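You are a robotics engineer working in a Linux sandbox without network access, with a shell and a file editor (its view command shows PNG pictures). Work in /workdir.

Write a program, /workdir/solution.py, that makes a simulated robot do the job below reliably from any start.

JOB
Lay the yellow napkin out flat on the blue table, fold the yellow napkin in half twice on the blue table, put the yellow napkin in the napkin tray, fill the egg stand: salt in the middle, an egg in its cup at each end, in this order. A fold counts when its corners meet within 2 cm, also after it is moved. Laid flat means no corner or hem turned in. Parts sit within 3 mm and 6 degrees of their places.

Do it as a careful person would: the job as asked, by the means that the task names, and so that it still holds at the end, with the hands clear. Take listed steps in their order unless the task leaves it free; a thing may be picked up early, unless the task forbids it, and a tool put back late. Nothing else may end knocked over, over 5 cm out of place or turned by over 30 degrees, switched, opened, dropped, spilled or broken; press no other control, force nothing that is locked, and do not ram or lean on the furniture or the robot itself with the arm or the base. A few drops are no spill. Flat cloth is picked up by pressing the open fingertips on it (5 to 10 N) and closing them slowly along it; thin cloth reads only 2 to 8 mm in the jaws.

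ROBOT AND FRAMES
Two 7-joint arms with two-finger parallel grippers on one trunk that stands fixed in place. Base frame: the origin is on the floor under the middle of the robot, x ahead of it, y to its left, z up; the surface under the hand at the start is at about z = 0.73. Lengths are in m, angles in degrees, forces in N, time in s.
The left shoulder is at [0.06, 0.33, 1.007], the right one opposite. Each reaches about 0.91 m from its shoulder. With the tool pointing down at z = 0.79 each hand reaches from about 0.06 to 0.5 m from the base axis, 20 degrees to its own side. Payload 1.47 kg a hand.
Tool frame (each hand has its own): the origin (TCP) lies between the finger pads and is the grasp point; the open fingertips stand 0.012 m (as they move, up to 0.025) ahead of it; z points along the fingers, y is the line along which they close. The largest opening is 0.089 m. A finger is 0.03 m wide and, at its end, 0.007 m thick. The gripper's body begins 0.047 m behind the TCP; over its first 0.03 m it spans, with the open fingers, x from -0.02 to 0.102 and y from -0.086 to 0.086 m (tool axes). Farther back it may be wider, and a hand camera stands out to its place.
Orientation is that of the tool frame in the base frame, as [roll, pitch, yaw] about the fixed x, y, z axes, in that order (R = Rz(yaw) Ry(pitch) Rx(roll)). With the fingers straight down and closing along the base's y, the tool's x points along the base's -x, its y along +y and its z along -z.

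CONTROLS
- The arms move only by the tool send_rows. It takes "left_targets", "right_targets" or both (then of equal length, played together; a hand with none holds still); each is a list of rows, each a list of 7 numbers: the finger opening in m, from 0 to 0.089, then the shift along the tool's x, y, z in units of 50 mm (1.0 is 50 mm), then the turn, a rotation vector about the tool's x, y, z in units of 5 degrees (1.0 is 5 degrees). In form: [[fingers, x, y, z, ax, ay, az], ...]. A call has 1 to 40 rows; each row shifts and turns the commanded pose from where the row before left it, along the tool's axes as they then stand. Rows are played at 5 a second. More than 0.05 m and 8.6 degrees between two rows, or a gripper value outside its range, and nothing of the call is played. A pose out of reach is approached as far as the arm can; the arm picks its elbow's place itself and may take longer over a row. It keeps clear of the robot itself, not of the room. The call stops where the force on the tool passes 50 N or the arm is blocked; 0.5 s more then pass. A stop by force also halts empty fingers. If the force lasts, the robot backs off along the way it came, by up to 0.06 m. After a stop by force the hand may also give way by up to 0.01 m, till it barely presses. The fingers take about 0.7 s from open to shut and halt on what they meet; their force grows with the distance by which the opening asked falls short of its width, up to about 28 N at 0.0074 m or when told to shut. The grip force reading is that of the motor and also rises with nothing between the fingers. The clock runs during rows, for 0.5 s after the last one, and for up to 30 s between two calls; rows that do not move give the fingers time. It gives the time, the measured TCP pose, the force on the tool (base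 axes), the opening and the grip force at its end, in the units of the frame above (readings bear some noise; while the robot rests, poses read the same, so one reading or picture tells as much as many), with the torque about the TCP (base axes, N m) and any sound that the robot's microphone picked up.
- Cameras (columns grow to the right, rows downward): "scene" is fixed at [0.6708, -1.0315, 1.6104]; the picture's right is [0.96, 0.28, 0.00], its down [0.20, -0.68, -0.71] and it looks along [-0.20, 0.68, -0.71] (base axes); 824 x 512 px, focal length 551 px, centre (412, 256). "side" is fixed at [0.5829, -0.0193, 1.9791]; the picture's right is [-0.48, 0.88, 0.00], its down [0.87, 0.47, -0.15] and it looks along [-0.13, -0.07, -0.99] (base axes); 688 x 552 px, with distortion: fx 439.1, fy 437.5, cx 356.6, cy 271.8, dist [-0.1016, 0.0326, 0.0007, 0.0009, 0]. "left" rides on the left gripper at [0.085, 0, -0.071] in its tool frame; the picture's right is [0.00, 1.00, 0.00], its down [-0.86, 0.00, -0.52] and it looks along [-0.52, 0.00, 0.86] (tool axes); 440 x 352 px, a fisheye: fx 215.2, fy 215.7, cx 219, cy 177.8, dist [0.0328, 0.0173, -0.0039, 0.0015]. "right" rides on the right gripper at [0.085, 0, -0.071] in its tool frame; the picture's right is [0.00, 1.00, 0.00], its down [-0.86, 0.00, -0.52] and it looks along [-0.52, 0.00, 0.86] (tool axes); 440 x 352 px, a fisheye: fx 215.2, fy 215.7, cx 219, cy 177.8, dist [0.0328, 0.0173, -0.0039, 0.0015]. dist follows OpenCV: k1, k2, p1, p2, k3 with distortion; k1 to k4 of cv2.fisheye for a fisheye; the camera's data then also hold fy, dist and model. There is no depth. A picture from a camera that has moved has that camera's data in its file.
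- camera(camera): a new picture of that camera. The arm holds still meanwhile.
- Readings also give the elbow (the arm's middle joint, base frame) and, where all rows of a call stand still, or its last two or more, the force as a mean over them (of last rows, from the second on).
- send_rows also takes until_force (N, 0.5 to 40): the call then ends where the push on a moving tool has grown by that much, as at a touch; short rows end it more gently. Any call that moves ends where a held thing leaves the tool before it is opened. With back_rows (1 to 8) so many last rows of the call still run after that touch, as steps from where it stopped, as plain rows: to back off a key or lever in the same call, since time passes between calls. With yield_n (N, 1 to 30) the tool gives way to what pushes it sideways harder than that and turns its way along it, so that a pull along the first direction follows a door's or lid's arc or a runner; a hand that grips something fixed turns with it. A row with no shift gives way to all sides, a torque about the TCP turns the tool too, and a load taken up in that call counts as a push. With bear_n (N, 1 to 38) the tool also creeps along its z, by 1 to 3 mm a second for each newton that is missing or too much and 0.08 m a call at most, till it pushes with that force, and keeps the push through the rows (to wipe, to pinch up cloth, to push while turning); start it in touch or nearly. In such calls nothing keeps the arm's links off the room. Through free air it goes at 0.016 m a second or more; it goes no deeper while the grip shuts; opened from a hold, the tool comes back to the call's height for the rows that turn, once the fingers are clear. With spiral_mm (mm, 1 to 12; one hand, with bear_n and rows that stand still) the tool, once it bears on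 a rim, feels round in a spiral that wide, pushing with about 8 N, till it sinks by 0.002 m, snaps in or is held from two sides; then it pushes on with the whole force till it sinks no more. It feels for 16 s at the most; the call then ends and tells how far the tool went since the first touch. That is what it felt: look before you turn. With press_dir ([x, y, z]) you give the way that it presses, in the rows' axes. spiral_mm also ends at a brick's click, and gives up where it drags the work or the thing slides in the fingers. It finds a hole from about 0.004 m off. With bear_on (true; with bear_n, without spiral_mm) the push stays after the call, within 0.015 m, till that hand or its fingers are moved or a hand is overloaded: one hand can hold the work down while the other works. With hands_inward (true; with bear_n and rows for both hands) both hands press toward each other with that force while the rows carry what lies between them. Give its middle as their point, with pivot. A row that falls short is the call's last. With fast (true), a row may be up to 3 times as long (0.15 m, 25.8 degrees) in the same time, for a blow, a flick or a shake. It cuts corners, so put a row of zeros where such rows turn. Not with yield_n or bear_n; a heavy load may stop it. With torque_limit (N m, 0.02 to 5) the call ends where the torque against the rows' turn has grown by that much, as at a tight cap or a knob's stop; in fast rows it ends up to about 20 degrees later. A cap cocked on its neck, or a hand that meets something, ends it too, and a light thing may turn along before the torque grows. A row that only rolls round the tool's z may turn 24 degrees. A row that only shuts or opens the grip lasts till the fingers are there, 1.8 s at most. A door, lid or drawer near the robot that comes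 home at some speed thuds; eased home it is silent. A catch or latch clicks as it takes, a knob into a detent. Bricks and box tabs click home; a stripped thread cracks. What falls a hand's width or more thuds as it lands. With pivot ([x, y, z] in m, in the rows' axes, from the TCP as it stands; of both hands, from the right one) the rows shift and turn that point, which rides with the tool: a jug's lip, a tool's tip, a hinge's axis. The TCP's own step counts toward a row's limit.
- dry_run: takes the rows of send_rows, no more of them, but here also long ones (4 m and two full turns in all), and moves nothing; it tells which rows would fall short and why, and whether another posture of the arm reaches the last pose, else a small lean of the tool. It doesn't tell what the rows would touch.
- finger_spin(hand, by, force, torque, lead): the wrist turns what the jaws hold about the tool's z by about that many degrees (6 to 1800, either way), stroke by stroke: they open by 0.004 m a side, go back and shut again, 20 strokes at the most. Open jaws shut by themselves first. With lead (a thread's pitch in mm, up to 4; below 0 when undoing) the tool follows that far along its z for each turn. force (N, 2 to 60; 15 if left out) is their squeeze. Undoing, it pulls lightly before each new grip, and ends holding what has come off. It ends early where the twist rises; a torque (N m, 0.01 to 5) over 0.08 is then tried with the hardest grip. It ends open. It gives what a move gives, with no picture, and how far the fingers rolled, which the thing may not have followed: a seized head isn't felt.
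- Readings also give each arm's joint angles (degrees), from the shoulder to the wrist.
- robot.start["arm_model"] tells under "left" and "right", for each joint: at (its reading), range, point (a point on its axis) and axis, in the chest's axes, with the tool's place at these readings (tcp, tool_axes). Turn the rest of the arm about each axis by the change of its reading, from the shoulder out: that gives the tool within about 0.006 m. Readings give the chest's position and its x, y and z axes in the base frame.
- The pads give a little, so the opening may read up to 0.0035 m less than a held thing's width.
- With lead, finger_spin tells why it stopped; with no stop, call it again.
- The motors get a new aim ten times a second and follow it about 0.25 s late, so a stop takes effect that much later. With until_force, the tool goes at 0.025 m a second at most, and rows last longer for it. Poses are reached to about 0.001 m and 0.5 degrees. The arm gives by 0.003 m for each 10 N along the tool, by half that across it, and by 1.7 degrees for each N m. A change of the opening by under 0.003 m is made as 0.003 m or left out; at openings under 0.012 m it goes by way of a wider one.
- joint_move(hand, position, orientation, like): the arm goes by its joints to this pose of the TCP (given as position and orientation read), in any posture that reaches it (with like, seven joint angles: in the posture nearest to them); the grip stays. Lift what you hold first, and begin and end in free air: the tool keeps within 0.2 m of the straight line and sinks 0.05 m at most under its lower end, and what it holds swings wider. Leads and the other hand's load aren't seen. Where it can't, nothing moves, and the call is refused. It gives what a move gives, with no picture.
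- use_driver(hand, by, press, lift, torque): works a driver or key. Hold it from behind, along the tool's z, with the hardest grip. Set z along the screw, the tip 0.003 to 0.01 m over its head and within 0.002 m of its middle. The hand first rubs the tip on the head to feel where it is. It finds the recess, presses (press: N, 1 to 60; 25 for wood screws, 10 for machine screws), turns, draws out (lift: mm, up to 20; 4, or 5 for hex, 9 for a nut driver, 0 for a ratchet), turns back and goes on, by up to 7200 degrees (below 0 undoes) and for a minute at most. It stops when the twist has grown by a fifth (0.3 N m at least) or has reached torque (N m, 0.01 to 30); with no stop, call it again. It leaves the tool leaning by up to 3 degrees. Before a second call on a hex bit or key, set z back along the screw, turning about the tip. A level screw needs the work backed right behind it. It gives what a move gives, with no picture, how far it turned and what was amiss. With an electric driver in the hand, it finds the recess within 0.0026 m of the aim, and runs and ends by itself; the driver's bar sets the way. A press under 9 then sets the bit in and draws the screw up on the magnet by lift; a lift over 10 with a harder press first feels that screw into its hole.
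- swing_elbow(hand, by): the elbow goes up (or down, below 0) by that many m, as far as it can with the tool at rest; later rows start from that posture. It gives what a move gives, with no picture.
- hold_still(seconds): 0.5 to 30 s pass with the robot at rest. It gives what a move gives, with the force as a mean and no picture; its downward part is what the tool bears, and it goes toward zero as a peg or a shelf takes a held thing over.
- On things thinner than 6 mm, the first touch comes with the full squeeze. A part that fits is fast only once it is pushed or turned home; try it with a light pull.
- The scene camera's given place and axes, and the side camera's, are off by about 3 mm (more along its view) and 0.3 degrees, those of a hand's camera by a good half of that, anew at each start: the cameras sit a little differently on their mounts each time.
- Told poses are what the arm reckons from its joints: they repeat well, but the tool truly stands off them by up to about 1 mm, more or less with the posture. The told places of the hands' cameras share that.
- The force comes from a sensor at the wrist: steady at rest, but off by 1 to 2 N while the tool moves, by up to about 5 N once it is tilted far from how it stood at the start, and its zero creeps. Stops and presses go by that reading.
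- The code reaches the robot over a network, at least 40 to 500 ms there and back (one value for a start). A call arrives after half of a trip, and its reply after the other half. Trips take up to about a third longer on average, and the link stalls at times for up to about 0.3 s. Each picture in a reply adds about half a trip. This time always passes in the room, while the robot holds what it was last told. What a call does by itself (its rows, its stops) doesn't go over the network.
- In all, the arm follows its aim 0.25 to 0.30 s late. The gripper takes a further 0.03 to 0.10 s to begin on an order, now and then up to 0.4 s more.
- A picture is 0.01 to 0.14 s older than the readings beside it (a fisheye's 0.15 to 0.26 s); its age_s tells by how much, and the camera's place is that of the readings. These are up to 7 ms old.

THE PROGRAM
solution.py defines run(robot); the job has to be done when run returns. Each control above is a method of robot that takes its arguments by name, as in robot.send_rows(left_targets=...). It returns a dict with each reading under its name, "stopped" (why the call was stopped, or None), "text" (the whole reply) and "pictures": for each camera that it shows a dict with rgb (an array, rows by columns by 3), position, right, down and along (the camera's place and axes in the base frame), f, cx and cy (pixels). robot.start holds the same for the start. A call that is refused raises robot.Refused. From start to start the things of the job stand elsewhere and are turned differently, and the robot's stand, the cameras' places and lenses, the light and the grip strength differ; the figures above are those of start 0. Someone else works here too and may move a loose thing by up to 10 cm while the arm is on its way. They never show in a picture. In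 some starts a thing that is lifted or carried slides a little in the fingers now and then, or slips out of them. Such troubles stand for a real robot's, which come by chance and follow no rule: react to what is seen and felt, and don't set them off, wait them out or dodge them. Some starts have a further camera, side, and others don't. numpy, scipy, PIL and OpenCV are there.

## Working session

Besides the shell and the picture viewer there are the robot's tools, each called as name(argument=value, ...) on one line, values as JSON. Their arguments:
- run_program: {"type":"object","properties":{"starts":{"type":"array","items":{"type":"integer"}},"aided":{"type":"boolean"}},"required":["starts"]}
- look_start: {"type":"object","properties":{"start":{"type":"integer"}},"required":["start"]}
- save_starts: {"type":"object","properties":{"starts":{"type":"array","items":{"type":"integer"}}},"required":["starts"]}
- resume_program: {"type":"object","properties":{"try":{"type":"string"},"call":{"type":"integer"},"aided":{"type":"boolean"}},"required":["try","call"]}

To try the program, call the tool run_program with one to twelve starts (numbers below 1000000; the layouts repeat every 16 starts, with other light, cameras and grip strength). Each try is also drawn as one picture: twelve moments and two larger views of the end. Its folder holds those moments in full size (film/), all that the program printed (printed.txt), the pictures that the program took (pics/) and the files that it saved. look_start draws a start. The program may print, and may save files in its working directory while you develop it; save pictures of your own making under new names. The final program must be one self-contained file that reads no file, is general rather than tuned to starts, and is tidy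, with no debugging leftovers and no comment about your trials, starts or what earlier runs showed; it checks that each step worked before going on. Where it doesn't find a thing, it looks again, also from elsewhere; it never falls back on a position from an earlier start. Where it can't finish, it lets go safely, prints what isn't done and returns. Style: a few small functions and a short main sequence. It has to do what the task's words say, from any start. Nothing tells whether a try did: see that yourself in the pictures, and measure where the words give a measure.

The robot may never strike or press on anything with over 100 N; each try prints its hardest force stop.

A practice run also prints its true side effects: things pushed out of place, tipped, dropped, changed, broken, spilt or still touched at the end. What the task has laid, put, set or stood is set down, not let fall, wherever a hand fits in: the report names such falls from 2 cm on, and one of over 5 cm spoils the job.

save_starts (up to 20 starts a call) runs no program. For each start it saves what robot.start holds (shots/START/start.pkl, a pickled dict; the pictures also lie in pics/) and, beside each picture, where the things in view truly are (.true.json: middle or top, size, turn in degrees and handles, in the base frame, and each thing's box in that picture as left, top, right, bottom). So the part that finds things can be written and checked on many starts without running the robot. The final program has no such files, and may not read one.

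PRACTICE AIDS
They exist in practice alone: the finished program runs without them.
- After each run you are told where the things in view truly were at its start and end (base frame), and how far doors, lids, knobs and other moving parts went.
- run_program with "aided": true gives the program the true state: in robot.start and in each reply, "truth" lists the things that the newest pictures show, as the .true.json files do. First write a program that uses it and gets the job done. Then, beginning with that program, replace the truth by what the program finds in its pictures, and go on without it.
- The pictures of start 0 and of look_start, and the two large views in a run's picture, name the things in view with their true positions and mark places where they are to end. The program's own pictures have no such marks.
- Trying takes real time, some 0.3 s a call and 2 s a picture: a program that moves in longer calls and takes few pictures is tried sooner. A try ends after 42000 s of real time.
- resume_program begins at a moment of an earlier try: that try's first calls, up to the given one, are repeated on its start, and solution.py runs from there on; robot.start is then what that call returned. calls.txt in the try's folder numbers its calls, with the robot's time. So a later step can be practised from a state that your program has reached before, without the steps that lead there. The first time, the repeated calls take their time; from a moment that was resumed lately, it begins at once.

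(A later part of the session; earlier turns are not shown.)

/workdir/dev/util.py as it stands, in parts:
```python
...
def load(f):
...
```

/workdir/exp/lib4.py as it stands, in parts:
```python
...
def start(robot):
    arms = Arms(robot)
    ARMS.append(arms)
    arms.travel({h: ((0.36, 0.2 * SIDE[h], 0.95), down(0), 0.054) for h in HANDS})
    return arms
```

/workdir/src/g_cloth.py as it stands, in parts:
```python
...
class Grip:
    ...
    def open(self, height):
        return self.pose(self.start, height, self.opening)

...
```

```bash
cd /workdir && grep -v 'changed by as much' runs/052_start104/log.txt | cut -c1-330 | head -16; cat src/f_napkin.py; ls runs/052_start106 | tr '\n' ' '
```

```text
   4.1 PATCH [0.457, -0.032] 0 front 0.272 tray [0.5609, -0.3619] 0.019
   8.6 SHORT {'left': [-0.067, -0.067, 0.095]} ['left hand out of reach, approached as far as the arm can: row 5 (row 5: joint 7 at its end (1 is at the shoulder); short by 0.026 m and 9.0 degrees)']
   8.6 rim salt 0 0.677 [0.6995, -1.9695]
  14.8 SHORT {'left': [-0.066, -0.067, 0.095]} ['left hand out of reach, approached as far as the arm can: row 5 (row 5: joint 7 at its end (1 is at the shoulder); short by 0.025 m and 8.0 degrees)']
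  14.8 rim salt 0 0.715 [0.6629, -1.7331]
  17.0 SHORT {'left': [-0.067, 0.105, 0.095]} ['left hand out of reach, approached as far as the arm can: row 3 (row 3: joint 7 at its end (1 is at the shoulder); short by 0.014 m and 20.0 degrees)']
  17.0 rim salt 0 0.717 [0.059, -0.0966]
  17.0 lens [0.0483, -0.0295, 0.0]
  19.1 SHORT {'left': [0.203, 0.238, 0.095]} ['left hand out of reach, approached as far as the arm can: row 3 (row 3: joint 7 at its end (1 is at the shoulder); short by 0.047 m and 19.0 degrees)']
  19.1 seen 1 cup [0.3596, 0.03] 0.730  0 0.060 err [-21.4, -21.0]
  21.5 SHORT {'left': [0.223, 0.258, 0.095]} ['left hand out of reach, approached as far as the arm can: row 3 (row 3: joint 7 at its end (1 is at the shoulder); short by 0.051 m and 19.0 degrees)']
  21.5 seen 2 cup [0.3397, 0.0101] 0.730  0 0.060 err [-41.3, -40.9]
  23.7 SHORT {'left': [0.243, 0.277, 0.095]} ['left hand out of reach, approached as far as the arm can: row 3 (row 3: joint 7 at its end (1 is at the shoulder); short by 0.054 m and 19.0 degrees)']
  23.7 seen 3 cup [0.3198, -0.0098] 0.730  0 0.060 err [-61.2, -60.8]
  26.1 SHORT {'left': [0.263, 0.297, 0.095]} ['left hand out of reach, approached as far as the arm can: row 3 (row 3: joint 7 at its end (1 is at the shoulder); short by 0.058 m and 19.0 degrees)']
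  26.1 seen 4 cup [0.2999, -0.0297] 0.730  0 0.060 err [-81.1, -80.7]


# ---------------------------------------------------------------- reading the napkin

STRIPE = 0.025
STRIPE_MARGINS = (0.017, 0.042)         # between the outer stripes and their hems
INSET = 0.015                           # from a corner to the middle of the fingers

# A place to pinch: its index on the rim, how surely it is a corner of the cloth, and how far it stands out.
Site = collections.namedtuple('Site', 'index xy inward corner tip')


def normal(v):
    return np.array([-v[1], v[0]])


def meeting(p, u, q, v):
    """Where the line through p along u meets the line through q along v."""
    return p + u * cross(q - p, v) / cross(u, v)


class Outline:
    """The napkin as seen from above: its rim, counterclockwise, and its white stripes."""

    def __init__(self, view, mask):
        self.view, self.rim = view, trace(view, mask)
        self.middle = view.xy[mask].mean(0)
        self.spread = cv2.contourArea(self.rim.astype(np.float32)) / CLOTH ** 2
        self.white = (view.yellow < 0.66 * np.percentile(view.yellow[mask], 70)).astype(np.float32)
        back, ahead = self.rim - np.roll(self.rim, 14, 0), np.roll(self.rim, -14, 0) - self.rim
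        self.bend = np.degrees(np.arctan2(cross(back, ahead), (back * ahead).sum(1)))
        self.tips = np.flatnonzero((self.bend == ndimage.maximum_filter1d(self.bend, 25, mode='wrap')) & (self.bend > 33))

    def nearest(self, xy):
        return self.rim[np.linalg.norm(self.rim - xy, axis=1).argmin()]

    def walk(self, i, way):
        return self.rim[(i + way * np.arange(400)) % len(self.rim)]

    def stripe_beside(self, points, inward):
        """How well a stripe runs along these points at one of the margins that it keeps from a hem."""
        near = np.linspace(0.002, 0.006, 3)
        margins = np.add.outer(STRIPE_MARGINS, (-0.002, 0, 0.002)).reshape(-1, 1, 1, 1)
        inner, outer = (self.view.sample(self.white, points + (margins + offsets[:, None, None]) * inward).mean((1, 2))
                        for offsets in (np.r_[near, STRIPE - near], np.r_[-near, STRIPE + near]))
        return (inner - outer).max()

    def corner(self, i):
        """How surely a tip is a corner of the cloth: square, with a stripe along one of its hems."""
        ahead, back = self.walk(i, 1), self.walk(i, -1)
        flanks = unit(ahead[40] - ahead[8]), unit(back[40] - back[8])
        if abs(flanks[0] @ flanks[1]) > 0.32:
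            return 0.0
        apex = meeting(ahead[8], flanks[0], back[8], flanks[1])
        match = max(self.stripe_beside(apex + np.outer(np.arange(0.008, 0.06, 0.003), a), b) for a, b in (flanks, flanks[::-1]))
        return ramp(match, 0.45, 0.7) * ramp(np.linalg.norm(apex - self.rim[i]), 0.016, 0.007)

    def hem(self, i, j):
        """How surely the rim from i to j is one hem: straight, with the stripes beside it or square to it."""
        count, chord = (j - i) % len(self.rim), self.rim[j] - self.rim[i]
        straight = ramp(np.linalg.norm(chord) * 1000 / max(count, 1), 0.88, 0.96)
        if not straight or not 80 < count < 370:
            return 0.0
        points, inward = self.walk(i, 1)[6:count - 6:4], normal(unit(chord))
        band = self.view.sample(self.white, points + np.arange(0.005, 0.05, 0.004)[:, None, None] * inward)
        square = band.mean(0).var() / (band.var() + 0.02)
        return straight * max(0.15, ramp(self.stripe_beside(points, inward), 0.25, 0.6), 0.8 * ramp(square, 0.4, 0.7))

    def sites(self):
        sites, step = [], round(INSET * 1000)
        for i in self.tips:
            ahead, back, corner, tip = self.walk(i, 1), self.walk(i, -1), self.corner(i), ramp(self.bend[i], 30, 100)
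            sites += [Site(i, flank[step], way * normal(unit(flank[42] - flank[6])), corner, 0.6 * tip) for way, flank in ((1, ahead), (-1, back))]
            if self.bend[i] > 55:
                sites.append(Site(i, ahead[0], unit(ahead[25] + back[25] - 2 * ahead[0]), corner, tip))
        for i in range(0, len(self.rim), 18):
            if np.abs(np.roll(self.bend, 16 - i)[:33]).max() < 33:
                sites.append(Site(i, self.rim[i], normal(unit(self.walk(i, 1)[14] - self.walk(i, -1)[14])), 0.0, 0.0))
        return sites

    def worth(self, a, b):
        """How much holding these two sites promises to open the napkin, and whether they end one whole hem."""
        a, b = (a, b) if (b.index - a.index) % len(self.rim) < len(self.rim) / 2 else (b, a)
        chord, hem = self.rim[b.index] - self.rim[a.index], self.hem(a.index, b.index)
        length, across = np.linalg.norm(chord), ramp(min(s.inward @ normal(unit(chord)) for s in (a, b)), 0.5, 0.9)
        whole = hem * across * ramp(length, CLOTH - 0.03, CLOTH - 0.012) * (length < CLOTH + 0.015) * ramp(min(a.tip, b.tip), 0.2, 0.4)
        doubled = hem * min(a.corner, b.corner) * (length < CLOTH - 0.03)
        ends = sum(0.8 * s.corner + 0.3 * s.tip for s in (a, b)) * (1 - 0.7 * doubled)
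        return ends + min(length, 0.33) / 0.3 + (1.5 * hem + 2 * whole) * (0.7 + 0.3 * across), whole > 0.3

    def quadrangle(self):
        """The corners of the four lines that fit the rim best, counterclockwise."""
        rough = cv2.boxPoints(cv2.minAreaRect(self.rim.astype(np.float32)))
        rough = rough[::1 if cross(rough[1] - rough[0], rough[2] - rough[1]) > 0 else -1]
        lines = []
        for a, b in zip(rough, np.roll(rough, -1, 0)):
            share = (self.rim - a) @ (b - a) / ((b - a) @ (b - a))
            side = self.rim[(np.abs(share - 0.5) < 0.36) & (cross(unit(b - a), self.rim - self.middle) < 0)]
            lines.append(cv2.fitLine(side.astype(np.float32), cv2.DIST_L1, 0, 1e-4, 1e-3).reshape(2, 2))
        return np.array([meeting(p, u, q, v) for (u, p), (v, q) in zip(np.roll(lines, 1, 0), lines)], float)

    def facing(self, way):
        """The corners, counterclockwise, beginning with the side that faces this way."""
        corners = self.quadrangle()
        sides = np.roll(corners, -1, 0) - corners
        return np.roll(corners, -np.argmax([cross(way, unit(side)) for side in sides]), 0)

    def sides(self):
        corners = self.quadrangle()
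        return np.linalg.norm(np.roll(corners, -1, 0) - corners, axis=1)

    def blunt(self):
        return np.array([np.linalg.norm(self.rim - corner, axis=1).min() for corner in self.quadrangle()])

    def is_flat(self, slack=0.0):
        return self.spread > 0.95 - 3 * slack and self.sides().min() > CLOTH - 0.016 - slack and self.blunt().max() < 0.009 + slack

    def misfit(self, folds):
        """How far the rim is from the rectangle that so many true folds leave."""
        excess = np.sort(self.sides()) - CLOTH / np.repeat([1 + (folds > 0), 1 + (folds > 1)], 2) - 0.003
        return max(excess.max(), -0.6 * excess.min(), self.blunt().max(), 0.1 * (0.97 - self.spread * 2 ** folds))


def aside(hand, xy):
    return at((0.38, xy[1] + SIDE[hand] * 0.3), 1.06), down(270 * SIDE[hand]), OPEN


def view_napkin(arms, table, xy, z=TABLE):
    """Looks from above, and again from elsewhere while the napkin is not wholly in view."""
    others = [table.spot(0.2, 0.5), table.spot(0.2, 0.25), table.spot(0.2, 0.75)]
    for attempt in range(5):
        xy = np.clip(xy, table.spot(0.1, 0.8), table.spot(0.26, 0.25))
        arms.settle({'right': eye(xy, 0.42, -270), 'left': aside('left', (0, min(xy[1], table.left - 0.4)))})
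        view = Overhead(arms.picture('right'), xy, 0.32, z)
        mask = napkin_mask(view, table.things) & (view.xy[..., 0] > table.front - 0.03)
        if mask.sum() < 3000:
            xy = others[attempt % 3]
            continue
        outline = Outline(view, mask)
        note(arms, outline)
        if np.abs(outline.rim[:, 1] - xy[1]).max() < 0.22 or np.abs(outline.middle[1] - xy[1]) < 0.03:
            return outline
        xy = outline.middle
    raise Failed('the napkin is not in view')


def calibrate_right(arms, xy):
    """Finds how the right camera sits on its mount: its error turns with the hand, the napkin does not."""
    views = []
    for yaw, half in ((-90, 0.1), (-270, 0.085)):
        p = at(np.clip(xy, (0.4, -0.4), (0.52, -0.1)) + 0.085 * heading(yaw), 1.06)
        arms.travel({'right': (p, down(yaw), OPEN)})
        views.append(Overhead(arms.picture('right'), xy, half).yellow)
    match = ndimage.zoom(cv2.matchTemplate(*views, cv2.TM_CCOEFF_NORMED), 121 / 31, order=3)
    shift = (np.array(np.unravel_index(match.argmax(), match.shape)) - 60) / 4000
    if match.max() > 0.8:
        arms.lens_offset['right'] += down(-270).T @ at(shift, 0) / 2
    log('lens right', arms.lens_offset['right'] * 1000, match.max())


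def near_corner(arms, table, hand, expected, way):
    """The napkin's corner beside this hand, at the end from which this way leads; None if it is not near the place."""
    view = Overhead(arms.picture(hand), expected, 0.11)
    inward, steps = -SIDE[hand] * normal(way), np.arange(-0.05, 0.08, 0.001)
    cloth = view.sample(napkin_mask(view, table.things).astype(np.float32), expected + steps[:, None, None] * way + steps[:, None] * inward) > 0.5
    i, j = np.unravel_index(np.where(cloth, np.add.outer(steps, steps), 1).argmin(), cloth.shape)
    if min(i, j) < 10 or max(i, j) > 90:
        return None
    return expected + np.median(steps[cloth[:, j + 8:j + 36].argmax(0)]) * way + np.median(steps[cloth[i + 8:i + 32].argmax(1)]) * inward


def is_unmoved(arms, hand, outline, xy):
    """Whether this hand's camera shows the napkin's rim near this place where the outline has it."""
    view = Overhead(arms.picture(hand), xy, 0.09)
    drawn, near = view.covered(outline.rim), np.linalg.norm(view.xy - xy, axis=-1) < 0.045
    seen = napkin_mask(view) & near
    overlap = (drawn & seen).sum() / (drawn & near | seen).sum()
    log('unmoved', overlap)
    return overlap > 0.6
calls.txt film film.png log.txt nap_01.png nap_02.png nap_03.png nap_04.png nap_05.png nap_06.png nap_07.png nap_08.png nap_09.png nap_10.png nap_11.png nap_12.png nap_15.png nap_16.png nap_17.png pics printed.txt shot_13_lookleft.png shot_14_lookright.png solution.py 
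```

```bash
cd /workdir && cat src/g_cloth.py; cat src/y_debug.py
```

```text
# ---------------------------------------------------------------- handling cloth

HELD = 0.0011           # the jaws read more than this with cloth between them
MARGIN = 0.008          # from the cloth's edge to the finger that starts outside it
HEM_BITE = 0.026
# Ways to let go: the opening, then the hand's distances from the end and its heights as it leaves.
STROKE = 0.03, (-0.013, 0.003), (-0.05, 0.003), (-0.05, 0.04), (-0.05, 0.11)
LOOSEN = 0.045, (-0.019, 0.004), (-0.019, 0.012), (-0.019, 0.04), (-0.019, 0.11)
LEANS = Rotation.from_euler('YX', sorted(itertools.product(range(-25, 46, 5), (0, -4, 4, -8, 8)),
                                         key=lambda lean: abs(lean[0]) + 4 * abs(lean[1])), degrees=True).as_matrix()


def tips_at(xy, height, axes, opening):
    """The pose that puts the fingertips over this place, with the hand's lowest point so high above the table."""
    p = at(xy, 0) - TIPS * axes[:, 2]
    return p + UP * (TABLE + height - hand_points(p, axes, opening)[:, 2].min()), axes, opening


class Grip:
    """A pinch across the cloth's edge: one finger starts just outside it, the other stands a bite inside."""

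    def __init__(self, hand, site, yaw, bite):
        self.hand, self.site, self.yaw, self.bite = hand, site, yaw, bite
        self.opening, self.start, self.xy = bite + MARGIN, site.xy + site.inward * (bite - MARGIN) / 2, site.xy + site.inward * bite
        self.beyond, choices = self.xy + 0.3 * self.opening * site.inward, down(yaw) @ LEANS
        reached = np.all([in_reach(hand, at(xy, TABLE) - TIPS * choices[..., 2], choices) for xy in (self.start, self.beyond)], 0)
        self.axes, self.reached = choices[reached.argmax()], reached.any()

    def pose(self, xy, height, opening):
        """The hand over this place; of leaning fingers, the low corners count."""
        return tips_at(xy - self.axes[:2, 0] * np.clip(-0.03 * self.axes[2, 0], -0.01, 0.01), height, self.axes, opening)

    def open(self, height):
        return self.pose(self.start, height, self.opening)

    def shut(self, height):
        return self.pose(self.xy, height, 0.0)

    def lifted(self):
        return self.pose(self.beyond, 0.025, 0.0)

    def cost(self, table):
        room, outer = table.leeway(hand_points(*self.open(0))), self.site.xy - MARGIN * self.site.inward
        if not self.reached or room < 0.002 or outer[0] < table.front + 0.006:
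            return np.inf
        return 4 * abs(self.axes[2, 1]) + 0.6 * abs(self.axes[2, 0]) + 60 * max(0, 0.009 - room)


def grips_at(table, hand, site, bite):
    """The ways in which this hand can pinch at a site, each with its cost."""
    yaws = SIDE[hand] * ((SIDE[hand] * (bearing(site.inward) + 90) + 5) % 180 - 5 + np.array([0, 180]))
    grips = [Grip(hand, site, yaw, bite) for yaw in yaws if abs(yaw) < 335 and wrist_allows(hand, site.xy, yaw)]
    return [(cost, grip) for cost, grip in ((grip.cost(table), grip) for grip in grips) if cost < np.inf]


class Bar:
    """One or two grips that move as a whole; facing along its yaw, the left hand is on the left."""

    def __init__(self, grips, yaw=None):
        self.grips, self.hands = grips, [g.hand for g in grips]
        self.middle, self.span = np.mean([g.xy for g in grips], 0), np.linalg.norm(grips[0].xy - grips[-1].xy)
        self.yaw = (bearing(grips[0].xy - grips[1].xy) + 90) % 360 - 180 if yaw is None else yaw

    def each(self, pose):
        return {g.hand: pose(g) for g in self.grips}

    def pose(self, middle, height, yaw, opening=0.0):
        """The hands with the bar's middle over this place."""
        def pose(g):
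            xy = middle + turn(UP, yaw - self.yaw)[:2, :2] @ unit(g.xy - self.middle) * self.span / 2
            return tips_at(xy, height, reaching(g.hand, at(xy, TABLE + TIPS + height), g.yaw + yaw - self.yaw), opening)
        return self.each(pose)

    def is_roomy(self):
        """Whether the two hands and the cameras that lie between them keep apart."""
        cameras = sum(max(0, SIDE[g.hand] * heading(g.yaw - self.yaw)[1]) for g in self.grips)
        return abs(self.yaw) < 115 and self.span > 0.12 + max(0.05 * cameras, 0.03 * cameras + 0.085 * ramp(abs(self.yaw), 40, 80))

    def can_turn(self, yaw, xy):
        return all(-8 < SIDE[g.hand] * (g.yaw + yaw - self.yaw) < 335 and wrist_allows(g.hand, xy, g.yaw + yaw - self.yaw) for g in self.grips)

    def laying(self, end, yaw, way, path, release, floor=0.0):
        """Poses that lead along this way to the end and let go there."""
        opening, *leaving = release
        return [self.pose(end - back * way, floor + height, yaw, width)
                for steps, width in (((*path, (0, 0.005)), 0.0), (leaving, opening)) for back, height in steps]

    def can(self, arms, table, legs):
        """Whether the hands reach the cloth and then these poses, clear of each other and of the things."""
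        above, on = (self.each(lambda g: g.open(height)) for height in (0.12, 0))
        return all(is_clear(table, leg) for leg in (on, *legs)) and arms.can(above, on, self.each(Grip.lifted), *legs[:-3])


def is_clear(table, poses):
    """Whether hands in these poses are clear of the things and of each other."""
    bodies = [hand_points(*pose) for pose in poses.values()]
    return table.leeway(np.concatenate(bodies)) > 0.002 and (len(bodies) == 1 or spatial.distance.cdist(*bodies).min() > 0.012)


def holding(arms, hands):
    return [h for h in hands if arms.width(h) > HELD]


def let_go(arms, hands):
    arms.move({'rows': 2, **{h: (None, None, 0.035) for h in hands}}, {'step': 0.02, **{h: (arms.position(h) + UP * 0.04,) for h in hands}},
              {h: (at(arms.position(h), max(CLEAR, arms.position(h)[2] + 0.04)),) for h in hands})


def approach(arms, patch, bar):
    """Brings the bar's hands over their sites, and the other hand out of the way. Gives whether they got there."""
    make_room(arms, patch, bar)
    return not arms.travel(bar.each(lambda g: g.open(0.12)))


def make_room(arms, patch, bar):
    for hand in set(HANDS) - set(bar.hands):
        arms.travel({hand: (at(arms.position(hand), max(arms.position(hand)[2] + 0.03, CLEAR)), None, OPEN)}, {hand: aside(hand, patch.centre)})


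def bear_down(arms, poses, force):
    """Lowers the hands to poses on the table and presses; False, with the hands raised, if they meet something on the way."""
    def lifted(height):
        return {h: (p + UP * height, *rest) for h, (p, *rest) in poses.items()}
    if not arms.move(lifted(0.03)):
        arms.move(lifted(0.004), step=0.005, until_force=8)
    if max(np.linalg.norm(arms.position(h) - pose[0]) for h, pose in poses.items()) > 0.013:
        log('BLOCKED', [arms.position(h) - pose[0] for h, pose in poses.items()])
        arms.move(lifted(0.12))
        return False
    arms.move({'rows': 5, **{h: () for h in poses}}, bear_n=force)
    return True


def pinch(arms, bar, force=10):
    """Presses on the cloth, gathers it between the fingers and lifts it a little. Gives the grips that failed, and then lets go."""
    if not bear_down(arms, bar.each(lambda g: g.open(0)), force):
        return bar.grips
    closing = bar.each(lambda g: (arms.position(g.hand) + at(g.xy - g.start, 0), None, 0.0))
    arms.move({'rows': round(bar.grips[0].opening / 0.005), **closing}, bear_n=force)
    widths = np.array([arms.width(h) for h in bar.hands])
    arms.move(bar.each(lambda g: g.lifted()[:1]), step=0.012)
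    log('pinch', [(g.hand[0], np.round(g.xy, 3).tolist(), round(g.yaw), np.round(g.axes[2, :2], 2).tolist()) for g in bar.grips], widths, np.array([arms.width(h) for h in bar.hands]))
    failed = [g for g in bar.grips if not HELD < arms.width(g.hand) < 0.02]
    if failed:
        arms.move(bar.each(lambda g: g.shut(0.012)[:2]), step=0.015)
        arms.move({**bar.each(lambda g: g.open(0.012)), 'rows': 4}, {**bar.each(lambda g: g.open(0.04)), 'step': 0.02}, bar.each(lambda g: g.open(0.12)))
    return failed


def lifting(bar, over, goal, yaw, hang):
    """Poses that raise the napkin over this place and take it, turning, to the goal."""
    stages = (0.7 * bar.middle + 0.3 * over, 0.4, 0), (0.3 * bar.middle + 0.4 * over + 0.3 * goal, 0.8, 0.25), ((over + goal) / 2, 1, 0.6), (goal, 1, 1)
    return [bar.pose(xy, share * (hang + 0.01), bar.yaw + part * (yaw - bar.yaw)) for xy, share, part in stages]


def stretch(arms, bar, middle, height, yaw, span):
    """Draws the hands apart to this span, or till the cloth between them is taut."""
    if span > bar.span + 0.006:
        bar.span = span
        arms.move(bar.pose(middle, height, yaw), step=0.005, until_force=2)
        tips = [arms.position(h) + TIPS * arms.axes(h)[:, 2] for h in HANDS]
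        bar.span = min(span, np.linalg.norm(tips[0] - tips[1]) - 0.005 * bool(arms.state['stopped']))
    log('stretched', bar.span, [arms.width(h) for h in HANDS])


def lay(arms, legs):
    *path, end, opened, stroked, raised, clear = legs
    arms.move(*path, {**end, 'step': 0.015}, {'rows': 1}, step=0.035)
    log('tips', np.array([arms.position(h) + TIPS * arms.axes(h)[:, 2] for h in end]), [arms.width(h) for h in end])
    log('forces', *(arms.state[h + '_force'] for h in end), *(arms.state[h + '_torque'] for h in end), *(arms.position(h) - end[h][0] for h in end))
    arms.move({**opened, 'rows': 2}, {'rows': 1})
    log('opened', *(arms.position(h) - opened[h][0] for h in end), *(arms.state[h + '_force'] for h in end))
    LAST_TEXT[:] = [arms.state['text']]
    arms.move({**stroked, 'step': 0.01}, {**raised, 'step': 0.02}, clear)


# ---------------------------------------------------------------- laying the napkin out

def spreading(table, patch, bar, whole, toward):
    """How far the napkin hangs from this bar, where the bar starts to lay it in the patch, and its poses from there.

    It is laid toward the robot, or else away from it, so that its free end is drawn over the table's front edge.
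    """
    hang = np.hypot(CLOTH, 0 if whole else CLOTH - 2 * INSET - bar.span) - bar.grips[0].bite
    side = sum(SIDE[g.hand] * g.site.corner for g in bar.grips) * max(0, 0.12 - bar.span / 2) * (bar.span > 0)
    if toward:
        way, end = -patch.away, patch.point(0.025 - CLOTH / 2, 0)
        path = (hang + 0.04, hang + 0.01), (hang - 0.04, hang - 0.04), (0.04, 0.03)
    else:
        way, end = patch.away, patch.point(min(hang + 0.01 - CLOTH / 2, 0.76 - patch.centre[0]), side)
        back = min(hang + 0.08, end[0] - table.front + 0.04)
        path = (back, hang + 0.01), (back - 0.02, hang - 0.08), (0.04, 0.03)
    trails_inward = cloth_ahead(bar) * (way @ patch.away) < 0
    return hang, end - path[0][0] * way, bar.laying(end, patch.yaw, way, path, LOOSEN if trails_inward else STROKE)


def cloth_ahead(bar):
    """1 if the cloth lies ahead of the bar's grips, -1 if it lies behind them."""
    return np.mean([g.site.inward for g in bar.grips], 0) @ heading(bar.yaw)


def bars(table, patch, outline, avoid, chance):
    """Ways to take hold of the napkin: (how much it promises to open it, the bar, whether that holds a whole hem)."""
    sites, bite = outline.sites(), 0.04 if outline.spread < 0.35 else 0.032 if outline.spread < 0.75 else HEM_BITE
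    luck = [chance() - 1.5 * sum(np.linalg.norm(s.xy - xy) < 0.02 for xy in avoid)
            - 0.4 * ramp((s.xy - patch.centre) @ patch.away, 0.06, 0.14) * (1 - s.corner) for s in sites]
    options = {h: [grips_at(table, h, site, bite) for site in sites] for h in HANDS}
    for i, j in itertools.combinations(range(len(sites)), 2):
        if 0.12 < np.linalg.norm(sites[i].xy - sites[j].xy) < 0.35:
            worth, whole = outline.worth(sites[i], sites[j])
            for left, right in ((i, j), (j, i)):
                for (cost, a), (more, b) in itertools.product(options['left'][left], options['right'][right]):
                    bar = Bar([a, b])
                    if bar.is_roomy() and bar.can_turn(patch.yaw, patch.centre):
                        yield worth + luck[i] + luck[j] - cost - more - abs(bar.yaw) / 200 - 0.2 * whole * cloth_ahead(bar), bar, whole
    for hand, (i, site) in itertools.product(HANDS, enumerate(sites)):
        for cost, grip in options[hand][i]:
            yield 0.8 * site.corner + 0.3 * site.tip + luck[i] - cost - 0.5, Bar([grip], patch.yaw), False


def choose_bar(arms, table, patch, outline, choices, may_come_back):
    """The best of these bars that the arms can work, whether it holds a whole hem, and whether to lay toward the robot."""
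    budget = {1: 8, 2: 24}
    for merit, bar, whole in sorted(choices, key=lambda choice: -choice[0]):
        toward = may_come_back and whole and cloth_ahead(bar) > 0.5
        if budget[len(bar.grips)] and is_clear(table, bar.each(lambda g: g.open(0))):
            budget[len(bar.grips)] -= 1
            hang, start, legs = spreading(table, patch, bar, whole, toward)
            if bar.can(arms, table, lifting(bar, outline.middle, start, patch.yaw, hang) + legs):
                log('BAR', merit, 'whole' if whole else '', 'toward' if toward else '', round(bar.yaw), bar.span, [round(float(g.site.corner), 2) for g in bar.grips], 'facing', cloth_ahead(bar), budget)
                mark(outline, bar)
                return bar, whole, toward
    raise Failed('there is no room to take hold of the napkin')


def spread(arms, table, patch, outline, bar, whole=False, toward=False, force=10):
    """Lifts the napkin, draws it taut and lays it down. Gives the grips that failed to take hold."""
    failed = pinch(arms, bar, force) if approach(arms, patch, bar) else bar.grips
    if failed:
        return failed
    hang, start, _ = spreading(table, patch, bar, whole, toward)
    arms.move(*lifting(bar, outline.middle, start, patch.yaw, hang), step=0.04)
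    if len(holding(arms, bar.hands)) == 2:
        stretch(arms, bar, start, hang + 0.01, patch.yaw, CLOTH - 2 * INSET if whole else min(bar.span + 0.2, CLOTH - 0.012))
    lay_down(arms, table, patch, bar, whole, toward)
    return []


def lay_down(arms, table, patch, bar, whole, toward):
    """Lays the napkin in the patch with those of the bar's hands that still hold it."""
    held = [g for g in bar.grips if g.hand in holding(arms, bar.hands)]
    if not held:
        return let_go(arms, bar.hands)
    if len(held) < len(bar.grips):
        log('LOST ONE')
        bar, whole, toward = Bar(held, bar.yaw), False, False
        make_room(arms, patch, bar)
    lay(arms, spreading(table, patch, bar, whole, toward)[2])


def lay_flat(arms, table, patch, outline):
    """Spreads the napkin again and again till it lies flat; gives its outline."""
    avoid, toward, rng = [], False, np.random.default_rng(0)
    for attempt in range(9):
        if outline.is_flat(0.002 * max(0, attempt - 3)):
            return outline
        choices = bars(table, patch, outline, avoid, lambda: rng.uniform(0, 0.2))
        bar, whole, toward = choose_bar(arms, table, patch, outline, choices, not toward)
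        failed = spread(arms, table, patch, outline, bar, whole, toward)
        avoid, toward = (avoid + [g.site.xy for g in failed], False) if failed else ([], toward)
        outline = view_napkin(arms, table, patch.centre)
    if not outline.is_flat(0.012):
        raise Failed('the napkin does not lie flat')
    return outline

# ---- debugging
ARMS = []
NOTES = [0]
RNG = []
LAST = []
LAST_TEXT = []


def log(*items):
    def short(v):
        if isinstance(v, (float, np.floating)):
            return f'{v:.3f}'
        if isinstance(v, np.ndarray):
            return str(np.round(v, 4).tolist())
        if isinstance(v, dict) and 'own_corners' in v:
            return f"own={v['own_corners']} top={v['top_z']} open={v['lies_open']}"
        return v.split('; the commanded')[0][:200] if isinstance(v, str) else str(v)
    with open('log.txt', 'a') as f:
        f.write(f"{ARMS[0].state['time']:6.1f} " + ' '.join(short(v) for v in items) + '\n')


def napkin(arms, fresh=False):
    if fresh:
        arms.state.update(arms.robot.camera(camera='scene'))
    t = arms.state.get('truth') or []
    found = [o for o in (t['things'] if isinstance(t, dict) else t) if o['name'] == 'yellow napkin']
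    return found[0] if found else None


SCENES = [(.67, -1.03), (.76, -1.04), (.48, .76), (.62, .54), (.76, .59), (.15, -.87), (.75, -.92), (.71, .47), (.5, 1.14), (.01, .42), (.7, .74), (.63, 1.24), (.72, -.97), (.72, -.93), (.61, .96), (.76, .96)]


def layout():
    return int(np.linalg.norm(np.array(SCENES) - ARMS[0].robot.start['pictures']['scene']['position'][:2], axis=1).argmin())


def inspect(arms, o):
    if not 0.2 < o.spread < 0.35:
        return
    corner = o.facing(-heading(0))[0]
    p = at(corner + 0.085 * heading(180), 0.81)
    arms.travel({'left': (at(p, 0.95), down(180), OPEN), 'right': aside('right', o.middle)}, {'left': (p, down(180), OPEN)})
    NOTES[0] += 1
    pic = arms.picture('left')
    view = Overhead(pic, corner + (0.02, -0.02), 0.06, TABLE + 0.005, 0.00025)
    im = np.ascontiguousarray(cv2.remap(pic['rgb'], view.uv, None, cv2.INTER_CUBIC)[::-1, ::-1, ::-1])
    c = truth(arms, 'close')
    for q in c:
        q = (view.lens + (q - view.lens) * (view.z - view.lens[2]) / (q[2] - view.lens[2]))[:2]
        cv2.circle(im, tuple(int(round(x)) for x in (np.array(im.shape[1::-1]) - 1 - (q - view.origin)[::-1] / view.cell)), 3, (0, 255, 0), -1)
    cv2.putText(im, str(round(1000 * spatial.distance.pdist(c).max())), (5, 470), 0, 1, (0, 0, 0), 2)
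    cv2.imwrite(f'close_{NOTES[0]:02d}.png', im)
    arms.travel({'left': (at(p, 0.95),)}, {'left': aside('left', o.middle)})


def truth(arms, tag):
    n = napkin(arms, True)
    if n:
        c = np.array(n['own_corners'])
        log('TRUTH', tag, 'apart', round(1000 * spatial.distance.pdist(c).max()), n)
        return c


def in_tray(arms, yaw, seen=None):
    n = napkin(arms, True)
    t = arms.state.get('truth') or []
    t = [o for o in (t['things'] if isinstance(t, dict) else t) if o['name'] in ('tray', 'napkin tray')]
    if n and t:
        c, xy, a = np.array(n['own_corners']), np.array(t[0].get('centre', t[0].get('top')))[:2], t[0].get('turn', t[0].get('yaw', 0))
        d = yaw + 45 - (yaw - a) % 90
        q = np.c_[(c[:, :2] - xy) @ heading(d + np.array([-45, 45])) + 0.1165, c[:, 2] - 0.736]
        log('WALLS', round(1000 * spatial.distance.pdist(c).max()), np.round(q * 1000).astype(int).tolist(), 'top', n['top_z'], 'tray', xy, a, None if seen is None else (seen.xy - xy) * 1000)


def shot(arms, hand, tag):
    NOTES[0] += 1
    im = cv2.resize(arms.picture(hand)['rgb'][20:290, 70:370, ::-1], None, fx=2, fy=2, interpolation=cv2.INTER_CUBIC)
    cv2.imwrite(f'shot_{NOTES[0]:02d}_{tag}.png', im)


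def mark(o, bar):
    name, im, px = LAST
    for g in bar.grips:
        cv2.arrowedLine(im, px(g.start - g.site.inward * g.opening / 2), px(g.start + g.site.inward * g.opening / 2), (0, 0, 255) if g.hand == 'right' else (255, 0, 0), 3, tipLength=.3)
    cv2.imwrite(name, im)


def peek(arms, hands, tag):
    NOTES[0] += 1
    crops = [arms.picture(h)['rgb'][140:290, 145:295, ::-1] for h in hands]
    im = cv2.resize(np.hstack(crops + [np.zeros_like(crops[0])] * (2 - len(crops))), None, fx=2, fy=2, interpolation=cv2.INTER_CUBIC)
    cv2.putText(im, f"{arms.state['time']:.0f} {tag} {[round(arms.width(h) * 1000, 1) for h in hands]}", (5, 290), 0, .8, (0, 255, 0), 2)
    cv2.imwrite(f'peek_{NOTES[0]:02d}_{tag}.png', im)


def note(arms, o):
    pic = o.view.pic
    view = Overhead(pic, o.view.xy.mean((0, 1)), 0.26)
    im = np.ascontiguousarray(cv2.remap(pic['rgb'], view.uv, None, cv2.INTER_CUBIC)[::-1, ::-1, ::-1])
    px = lambda p: tuple(int(round(x)) for x in (np.array(im.shape[1::-1]) - 1 - (np.asarray(p[:2]) - view.origin)[::-1] / view.cell))
    for i in o.tips:
        if o.corner(i) > 0:
            cv2.putText(im, f'{o.corner(i):.1f}', px(o.rim[i]), 0, .7, (255, 255, 255), 2)
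    n = napkin(arms, True)
    for p in n['own_corners'] if n else []:
        cv2.drawMarker(im, px(p), (0, 255, 0), 0, 12, 2)
    cv2.putText(im, f"t={arms.state['time']:.0f} a={o.spread:.2f}", (5, 510), 0, 1, (0, 0, 0), 2)
    NOTES[0] += 1
    cv2.imwrite(f'nap_{NOTES[0]:02d}.png', im)
    LAST[:] = f'nap_{NOTES[0]:02d}.png', im, px
    log('view', NOTES[0], o.spread, np.round(o.sides(), 3), np.round(o.blunt() * 1000), n)
    log('quad', o.quadrangle())
    log('joints', *(np.round(arms.state[h + '_joint angles']).astype(int) for h in HANDS))


def note_things(arms, view, found, merit):
    pic = [p for p in arms.state['pictures'].values()][-1]
    im = np.ascontiguousarray(cv2.remap(pic['rgb'], view.uv, None, cv2.INTER_CUBIC)[..., ::-1])
    names = {'cup': 'egg cup', 'egg': 'boiled egg', 'salt': 'salt shaker', 'holder': 'pulp egg holder', 'stand': 'egg stand', 'tray': 'tray'}
    NOTES[0] += 1
    for t in found:
        cv2.polylines(im, [np.round((view.silhouette(t.body()) - view.origin) / view.cell * 8).astype(np.int32)[:, ::-1]], True, (0, 0, 255), 1, cv2.LINE_AA, 3)
        T = arms.state.get('truth') or []
        T = [o.get('centre', o.get('top')) for o in (T['things'] if isinstance(T, dict) else T) if o['name'] == names[t.kind]]
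        error = min((t.xy - c[:2] for c in T), key=np.linalg.norm) * 1000 if T else None
        log('seen', NOTES[0], t.kind, t.xy, t.foot, 'lying' if t.lying else '', round(t.yaw), merit, 'err', None if error is None else np.round(error, 1))
    cv2.imwrite(f'thing_{NOTES[0]:02d}.png', im[::-1, ::-1])


def seated(arms):
    T = arms.state.get('truth') or []
    T = T['things'] if isinstance(T, dict) else T
    stand = [o['centre'] for o in T if o['name'] == 'egg stand']
    if not stand:
        return 'no stand in truth'
    rel = lambda o: np.round((np.array(o['centre']) - stand[0]) * 1000).astype(int).tolist()[:2]
    return ' '.join(f"{o['name'].split()[-1]}{rel(o)}z{o['foot_top_z'][0]}t{o['tilt']}".replace(' ', '') for o in T
                    if o['name'] in ('egg cup', 'boiled egg', 'salt shaker') and abs(rel(o)[0]) < 40)
```

```bash
cd /workdir && head -30 runs/052_start104/calls.txt | cut -c1-250; python3 - <<'E'
import pickle,glob,re
import numpy as np
for f in sorted(glob.glob('shots/*/start.pkl'), key=lambda s:int(s.split('/')[1])):
    s=pickle.load(open(f,'rb'))
    print(f.split('/')[1], np.round(s['left_position'],2), np.round(s['left_orientation']), np.round(s['left_joint angles']), np.round(s['right_position'],2), np.round(s['right_orientation']), np.round(s['right_joint angles']))
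E
```

```text
1 1.9 s send_rows
2 2.2 s camera
3 4.1 s send_rows
4 4.4 s camera
5 6.0 s camera
6 8.6 s send_rows
7 9.0 s camera
8 11.1 s send_rows
9 11.4 s camera
10 14.8 s send_rows
11 15.1 s camera
12 17.0 s send_rows
13 17.3 s camera
14 19.1 s send_rows
15 19.4 s camera
16 21.5 s send_rows
17 21.8 s camera
18 23.7 s send_rows
19 24.0 s camera
20 26.1 s send_rows
21 26.4 s camera
22 28.9 s send_rows
23 29.2 s camera
24 32.3 s send_rows
25 32.6 s camera
26 35.2 s send_rows
27 35.5 s camera
28 37.4 s send_rows
29 38.5 s send_rows
30 42.2 s send_rows
0 [0.39 0.04 1.07] [180.   0. 180.] [  33.   -9.    8.  110.    1.   79. -140.] [ 0.36 -0.29  1.08] [-180.    0.  180.] [  58.  -43.  -33.  127.  -22.   90. -147.]
1 [0.45 0.22 1.04] [ 180.    0. -180.] [  71.  -22.  -46.  119.  -16.   77. -149.] [ 0.43 -0.16  1.01] [180.   0. 180.] [  83.  -22.  -51.  122.  -18.   73. -140.]
2 [0.46 0.24 1.02] [-180.    0. -180.] [  76.  -25.  -54.  122.  -20.   74. -149.] [ 0.43 -0.18  1.01] [-180.   -0. -180.] [  82.  -27.  -50.  125.  -21.   74. -139.]
3 [0.39 0.06 1.06] [-180.    0.  180.] [  37.  -11.    3.  113.    1.   78. -141.] [ 0.39 -0.24  1.07] [ 180.    0. -180.] [  76.  -40.  -43.  124.  -26.   88. -139.]
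4 [0.42 0.19 1.08] [-180.    0.  180.] [  64.  -23.  -35.  116.  -13.   83. -147.] [ 0.42 -0.19  1.03] [-180.    0.  180.] [  81.  -30.  -49.  124.  -22.   78. -139.]
5 [0.42 0.2  1.08] [-180.    0.  180.] [  68.  -26.  -38.  117.  -15.   84. -145.] [ 0.45 -0.12  1.04] [180.   0. 180.] [  44.   -8.  -15.  113.   -2.   75. -150.]
6 [0.44 0.14 1.05] [180.   0. 180.] [  68.  -13.  -38.  115.   -8.   76. -146.] [ 0.42 -0.19  1.05] [-180.    0.  180.] [  82.  -30.  -49.  121.  -22.   80. -138.]
7 [0.48 0.24 1.01] [180.   0. 180.] [  91.  -28.  -66.  119.  -27.   75. -145.] [ 0.59 -0.25  0.99] [-180.    0.  180.] [ -53.   41.   84.   95.  -41.   83. -144.]
8 [0.45 0.29 1.05] [-180.    0. -180.] [  69.  -30.  -50.  119.  -22.   82. -153.] [ 0.44 -0.13  1.05] [-180.    0. -180.] [  56.  -11.  -26.  114.   -5.   76. -149.]
9 [0.47 0.26 1.01] [180.   0. 180.] [  86.  -32.  -62.  121.  -29.   77. -146.] [ 0.44 -0.13  1.02] [180.   0. 180.] [  47.   -9.  -18.  118.   -3.   71. -150.]
10 [0.49 0.22 0.99] [180.   0. 180.] [  96.  -25.  -71.  119.  -25.   72. -145.] [ 0.56 -0.26  1.  ] [180.  -0. 180.] [ -63.   34.   89.  102.  -35.   79. -146.]
11 [0.38 0.26 1.08] [ 180.   -0. -180.] [  51.  -34.  -28.  125.  -15.   86. -152.] [ 0.44 -0.15  1.  ] [-180.    0.  180.] [  83.  -19.  -52.  124.  -16.   69. -141.]
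12 [0.37 0.27 1.08] [180.   0. 180.] [  63.  -42.  -35.  126.  -23.   90. -145.] [ 0.43 -0.16  1.01] [180.   0. 180.] [  83.  -22.  -51.  123.  -18.   72. -140.]
13 [0.44 0.13 1.05] [-180.    0.  180.] [  58.  -10.  -28.  113.   -5.   76. -148.] [ 0.46 -0.27  1.02] [-180.    0.  180.] [  85.  -38.  -60.  122.  -33.   81. -143.]
14 [0.42 0.2  1.05] [180.   0. 180.] [  38.  -20.  -15.  122.   -5.   77. -155.] [ 0.44 -0.14  1.01] [-180.    0.  180.] [  83.  -17.  -51.  120.  -14.   72. -142.]
15 [0.45 0.11 0.97] [180.   0. 180.] [  29.   -4.    1.  120.    0.   64. -150.] [ 0.57 -0.33  0.99] [ 180.    0. -180.] [ 112.  -44.  -88.  100.  -44.   84. -149.]
```

save_starts(starts=[104,120,136])

```text
shots/104: start.pkl, pics/000_scene.true.json, pics/000_right.true.json, pics/000_left.true.json, pics/000_side.true.json
shots/120: start.pkl, pics/000_scene.true.json, pics/000_right.true.json, pics/000_left.true.json, pics/000_side.true.json
shots/136: start.pkl, pics/000_scene.true.json, pics/000_right.true.json, pics/000_left.true.json, pics/000_side.true.json
```

View /workdir/runs/052_start106/nap_17.png

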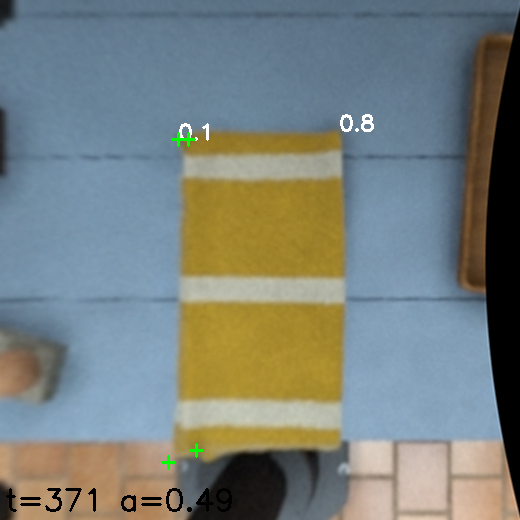

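```bash
cd /workdir && python3 - <<'E'
import pickle,glob,re
import numpy as np
for k in (8,104,120,136):
    s=pickle.load(open(f'shots/{k}/start.pkl','rb'))
    print(k, np.round(s['left_position'],2), np.round(s['left_orientation']), np.round(s['left_joint angles']), np.round(s['right_position'],2), np.round(s['right_orientation']), np.round(s['right_joint angles']))
for j in s['arm_model']['left']['joints'] if 'joints' in s['arm_model']['left'] else [s['arm_model']['left']]: print(j)
import cv2
for n in (100,237):
  for trial in range(3):
    x=np.linspace(-0.25,-0.1,n); pts=np.c_[np.full(n,0.668),x]
    pts[:trial*3,0]+=0.001
    print(cv2.fitLine(pts.astype(np.float32), cv2.DIST_L1, 0, 1e-4, 1e-3).ravel())
E
ls runs/052_start104/pics | head
```

```text
8 [0.45 0.29 1.05] [-180.    0. -180.] [  69.  -30.  -50.  119.  -22.   82. -153.] [ 0.44 -0.13  1.05] [-180.    0. -180.] [  56.  -11.  -26.  114.   -5.   76. -149.]
104 [0.57 0.34 0.99] [-180.    0.  180.] [-113.  -28.   99.  103.   29.   74.  159.] [ 0.46 -0.08  0.99] [180.   0. 180.] [  27.   -1.    6.  114.    0.   67. -148.]
120 [0.42 0.33 1.03] [180.   0. 180.] [-53. -33.  42. 128.  22.  79. 160.] [ 0.38 -0.08  1.06] [-180.    0. -180.] [  45.  -14.   -7.  117.   -2.   77. -141.]
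136 [0.42 0.32 1.03] [-180.    0.  180.] [  54.  -32.  -41.  127.  -21.   79. -158.] [ 0.38 -0.1   1.07] [-180.    0.  180.] [  47.  -18.  -10.  118.   -3.   79. -142.]
{'at': [53.97, -31.8, -41.14, 127.0, -20.7, 78.8, -158.5], 'range': [[-175.0, 175.0], [-116.0, 118.0], [-175.0, 175.0], [-3.0, 181.0], [-175.0, 175.0], [-95.0, 178.0], [-175.0, 175.0]], 'point': [[0.06, 0.33, 0.0], [0.06, 0.33, 0.0], [-0.0308, 0.4549, 0.249], [0.0169, 0.448, 0.2698], [0.3525, 0.3448, 0.2744], [0.3525, 0.3448, 0.2744], [0.4231, 0.3168, 0.1774]], 'axis': [[0.0, 0.0, -1.0], [0.8087, 0.5882, 0.0], [0.31, -0.4262, -0.8499], [0.2801, 0.8951, -0.3468], [-0.9122, 0.3608, 0.1944], [0.3678, 0.9299, -0.0001], [0.0002, 0.0, 1.0]], 'slides': [False, False, False, False, False, False, False], 'tcp': [0.4231, 0.3168, 0.0276], 'tool_axes': [[-1.0, 0.0013, 0.0002], [0.0013, 1.0, 0.0], [-0.0002, 0.0, -1.0]]}
[ 7.54979e-08 -1.00000e+00  6.68000e-01 -1.75000e-01]
[ 1.9470718e-07 -1.0000000e+00  6.6799998e-01 -1.9363636e-01]
[ 1.9470718e-07 -1.0000000e+00  6.6799998e-01 -1.9363636e-01]
[ 7.5497901e-08 -1.0000000e+00  6.6799998e-01 -1.7042373e-01]
[ 7.5497901e-08 -1.0000000e+00  6.6799998e-01 -1.7042373e-01]
[ 7.5497901e-08 -1.0000000e+00  6.6799998e-01 -1.7042373e-01]
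000_left.json
000_left.png
000_right.json
000_right.png
000_scene.json
000_scene.png
000_side.json
000_side.png
002_left.json
002_left.png
```

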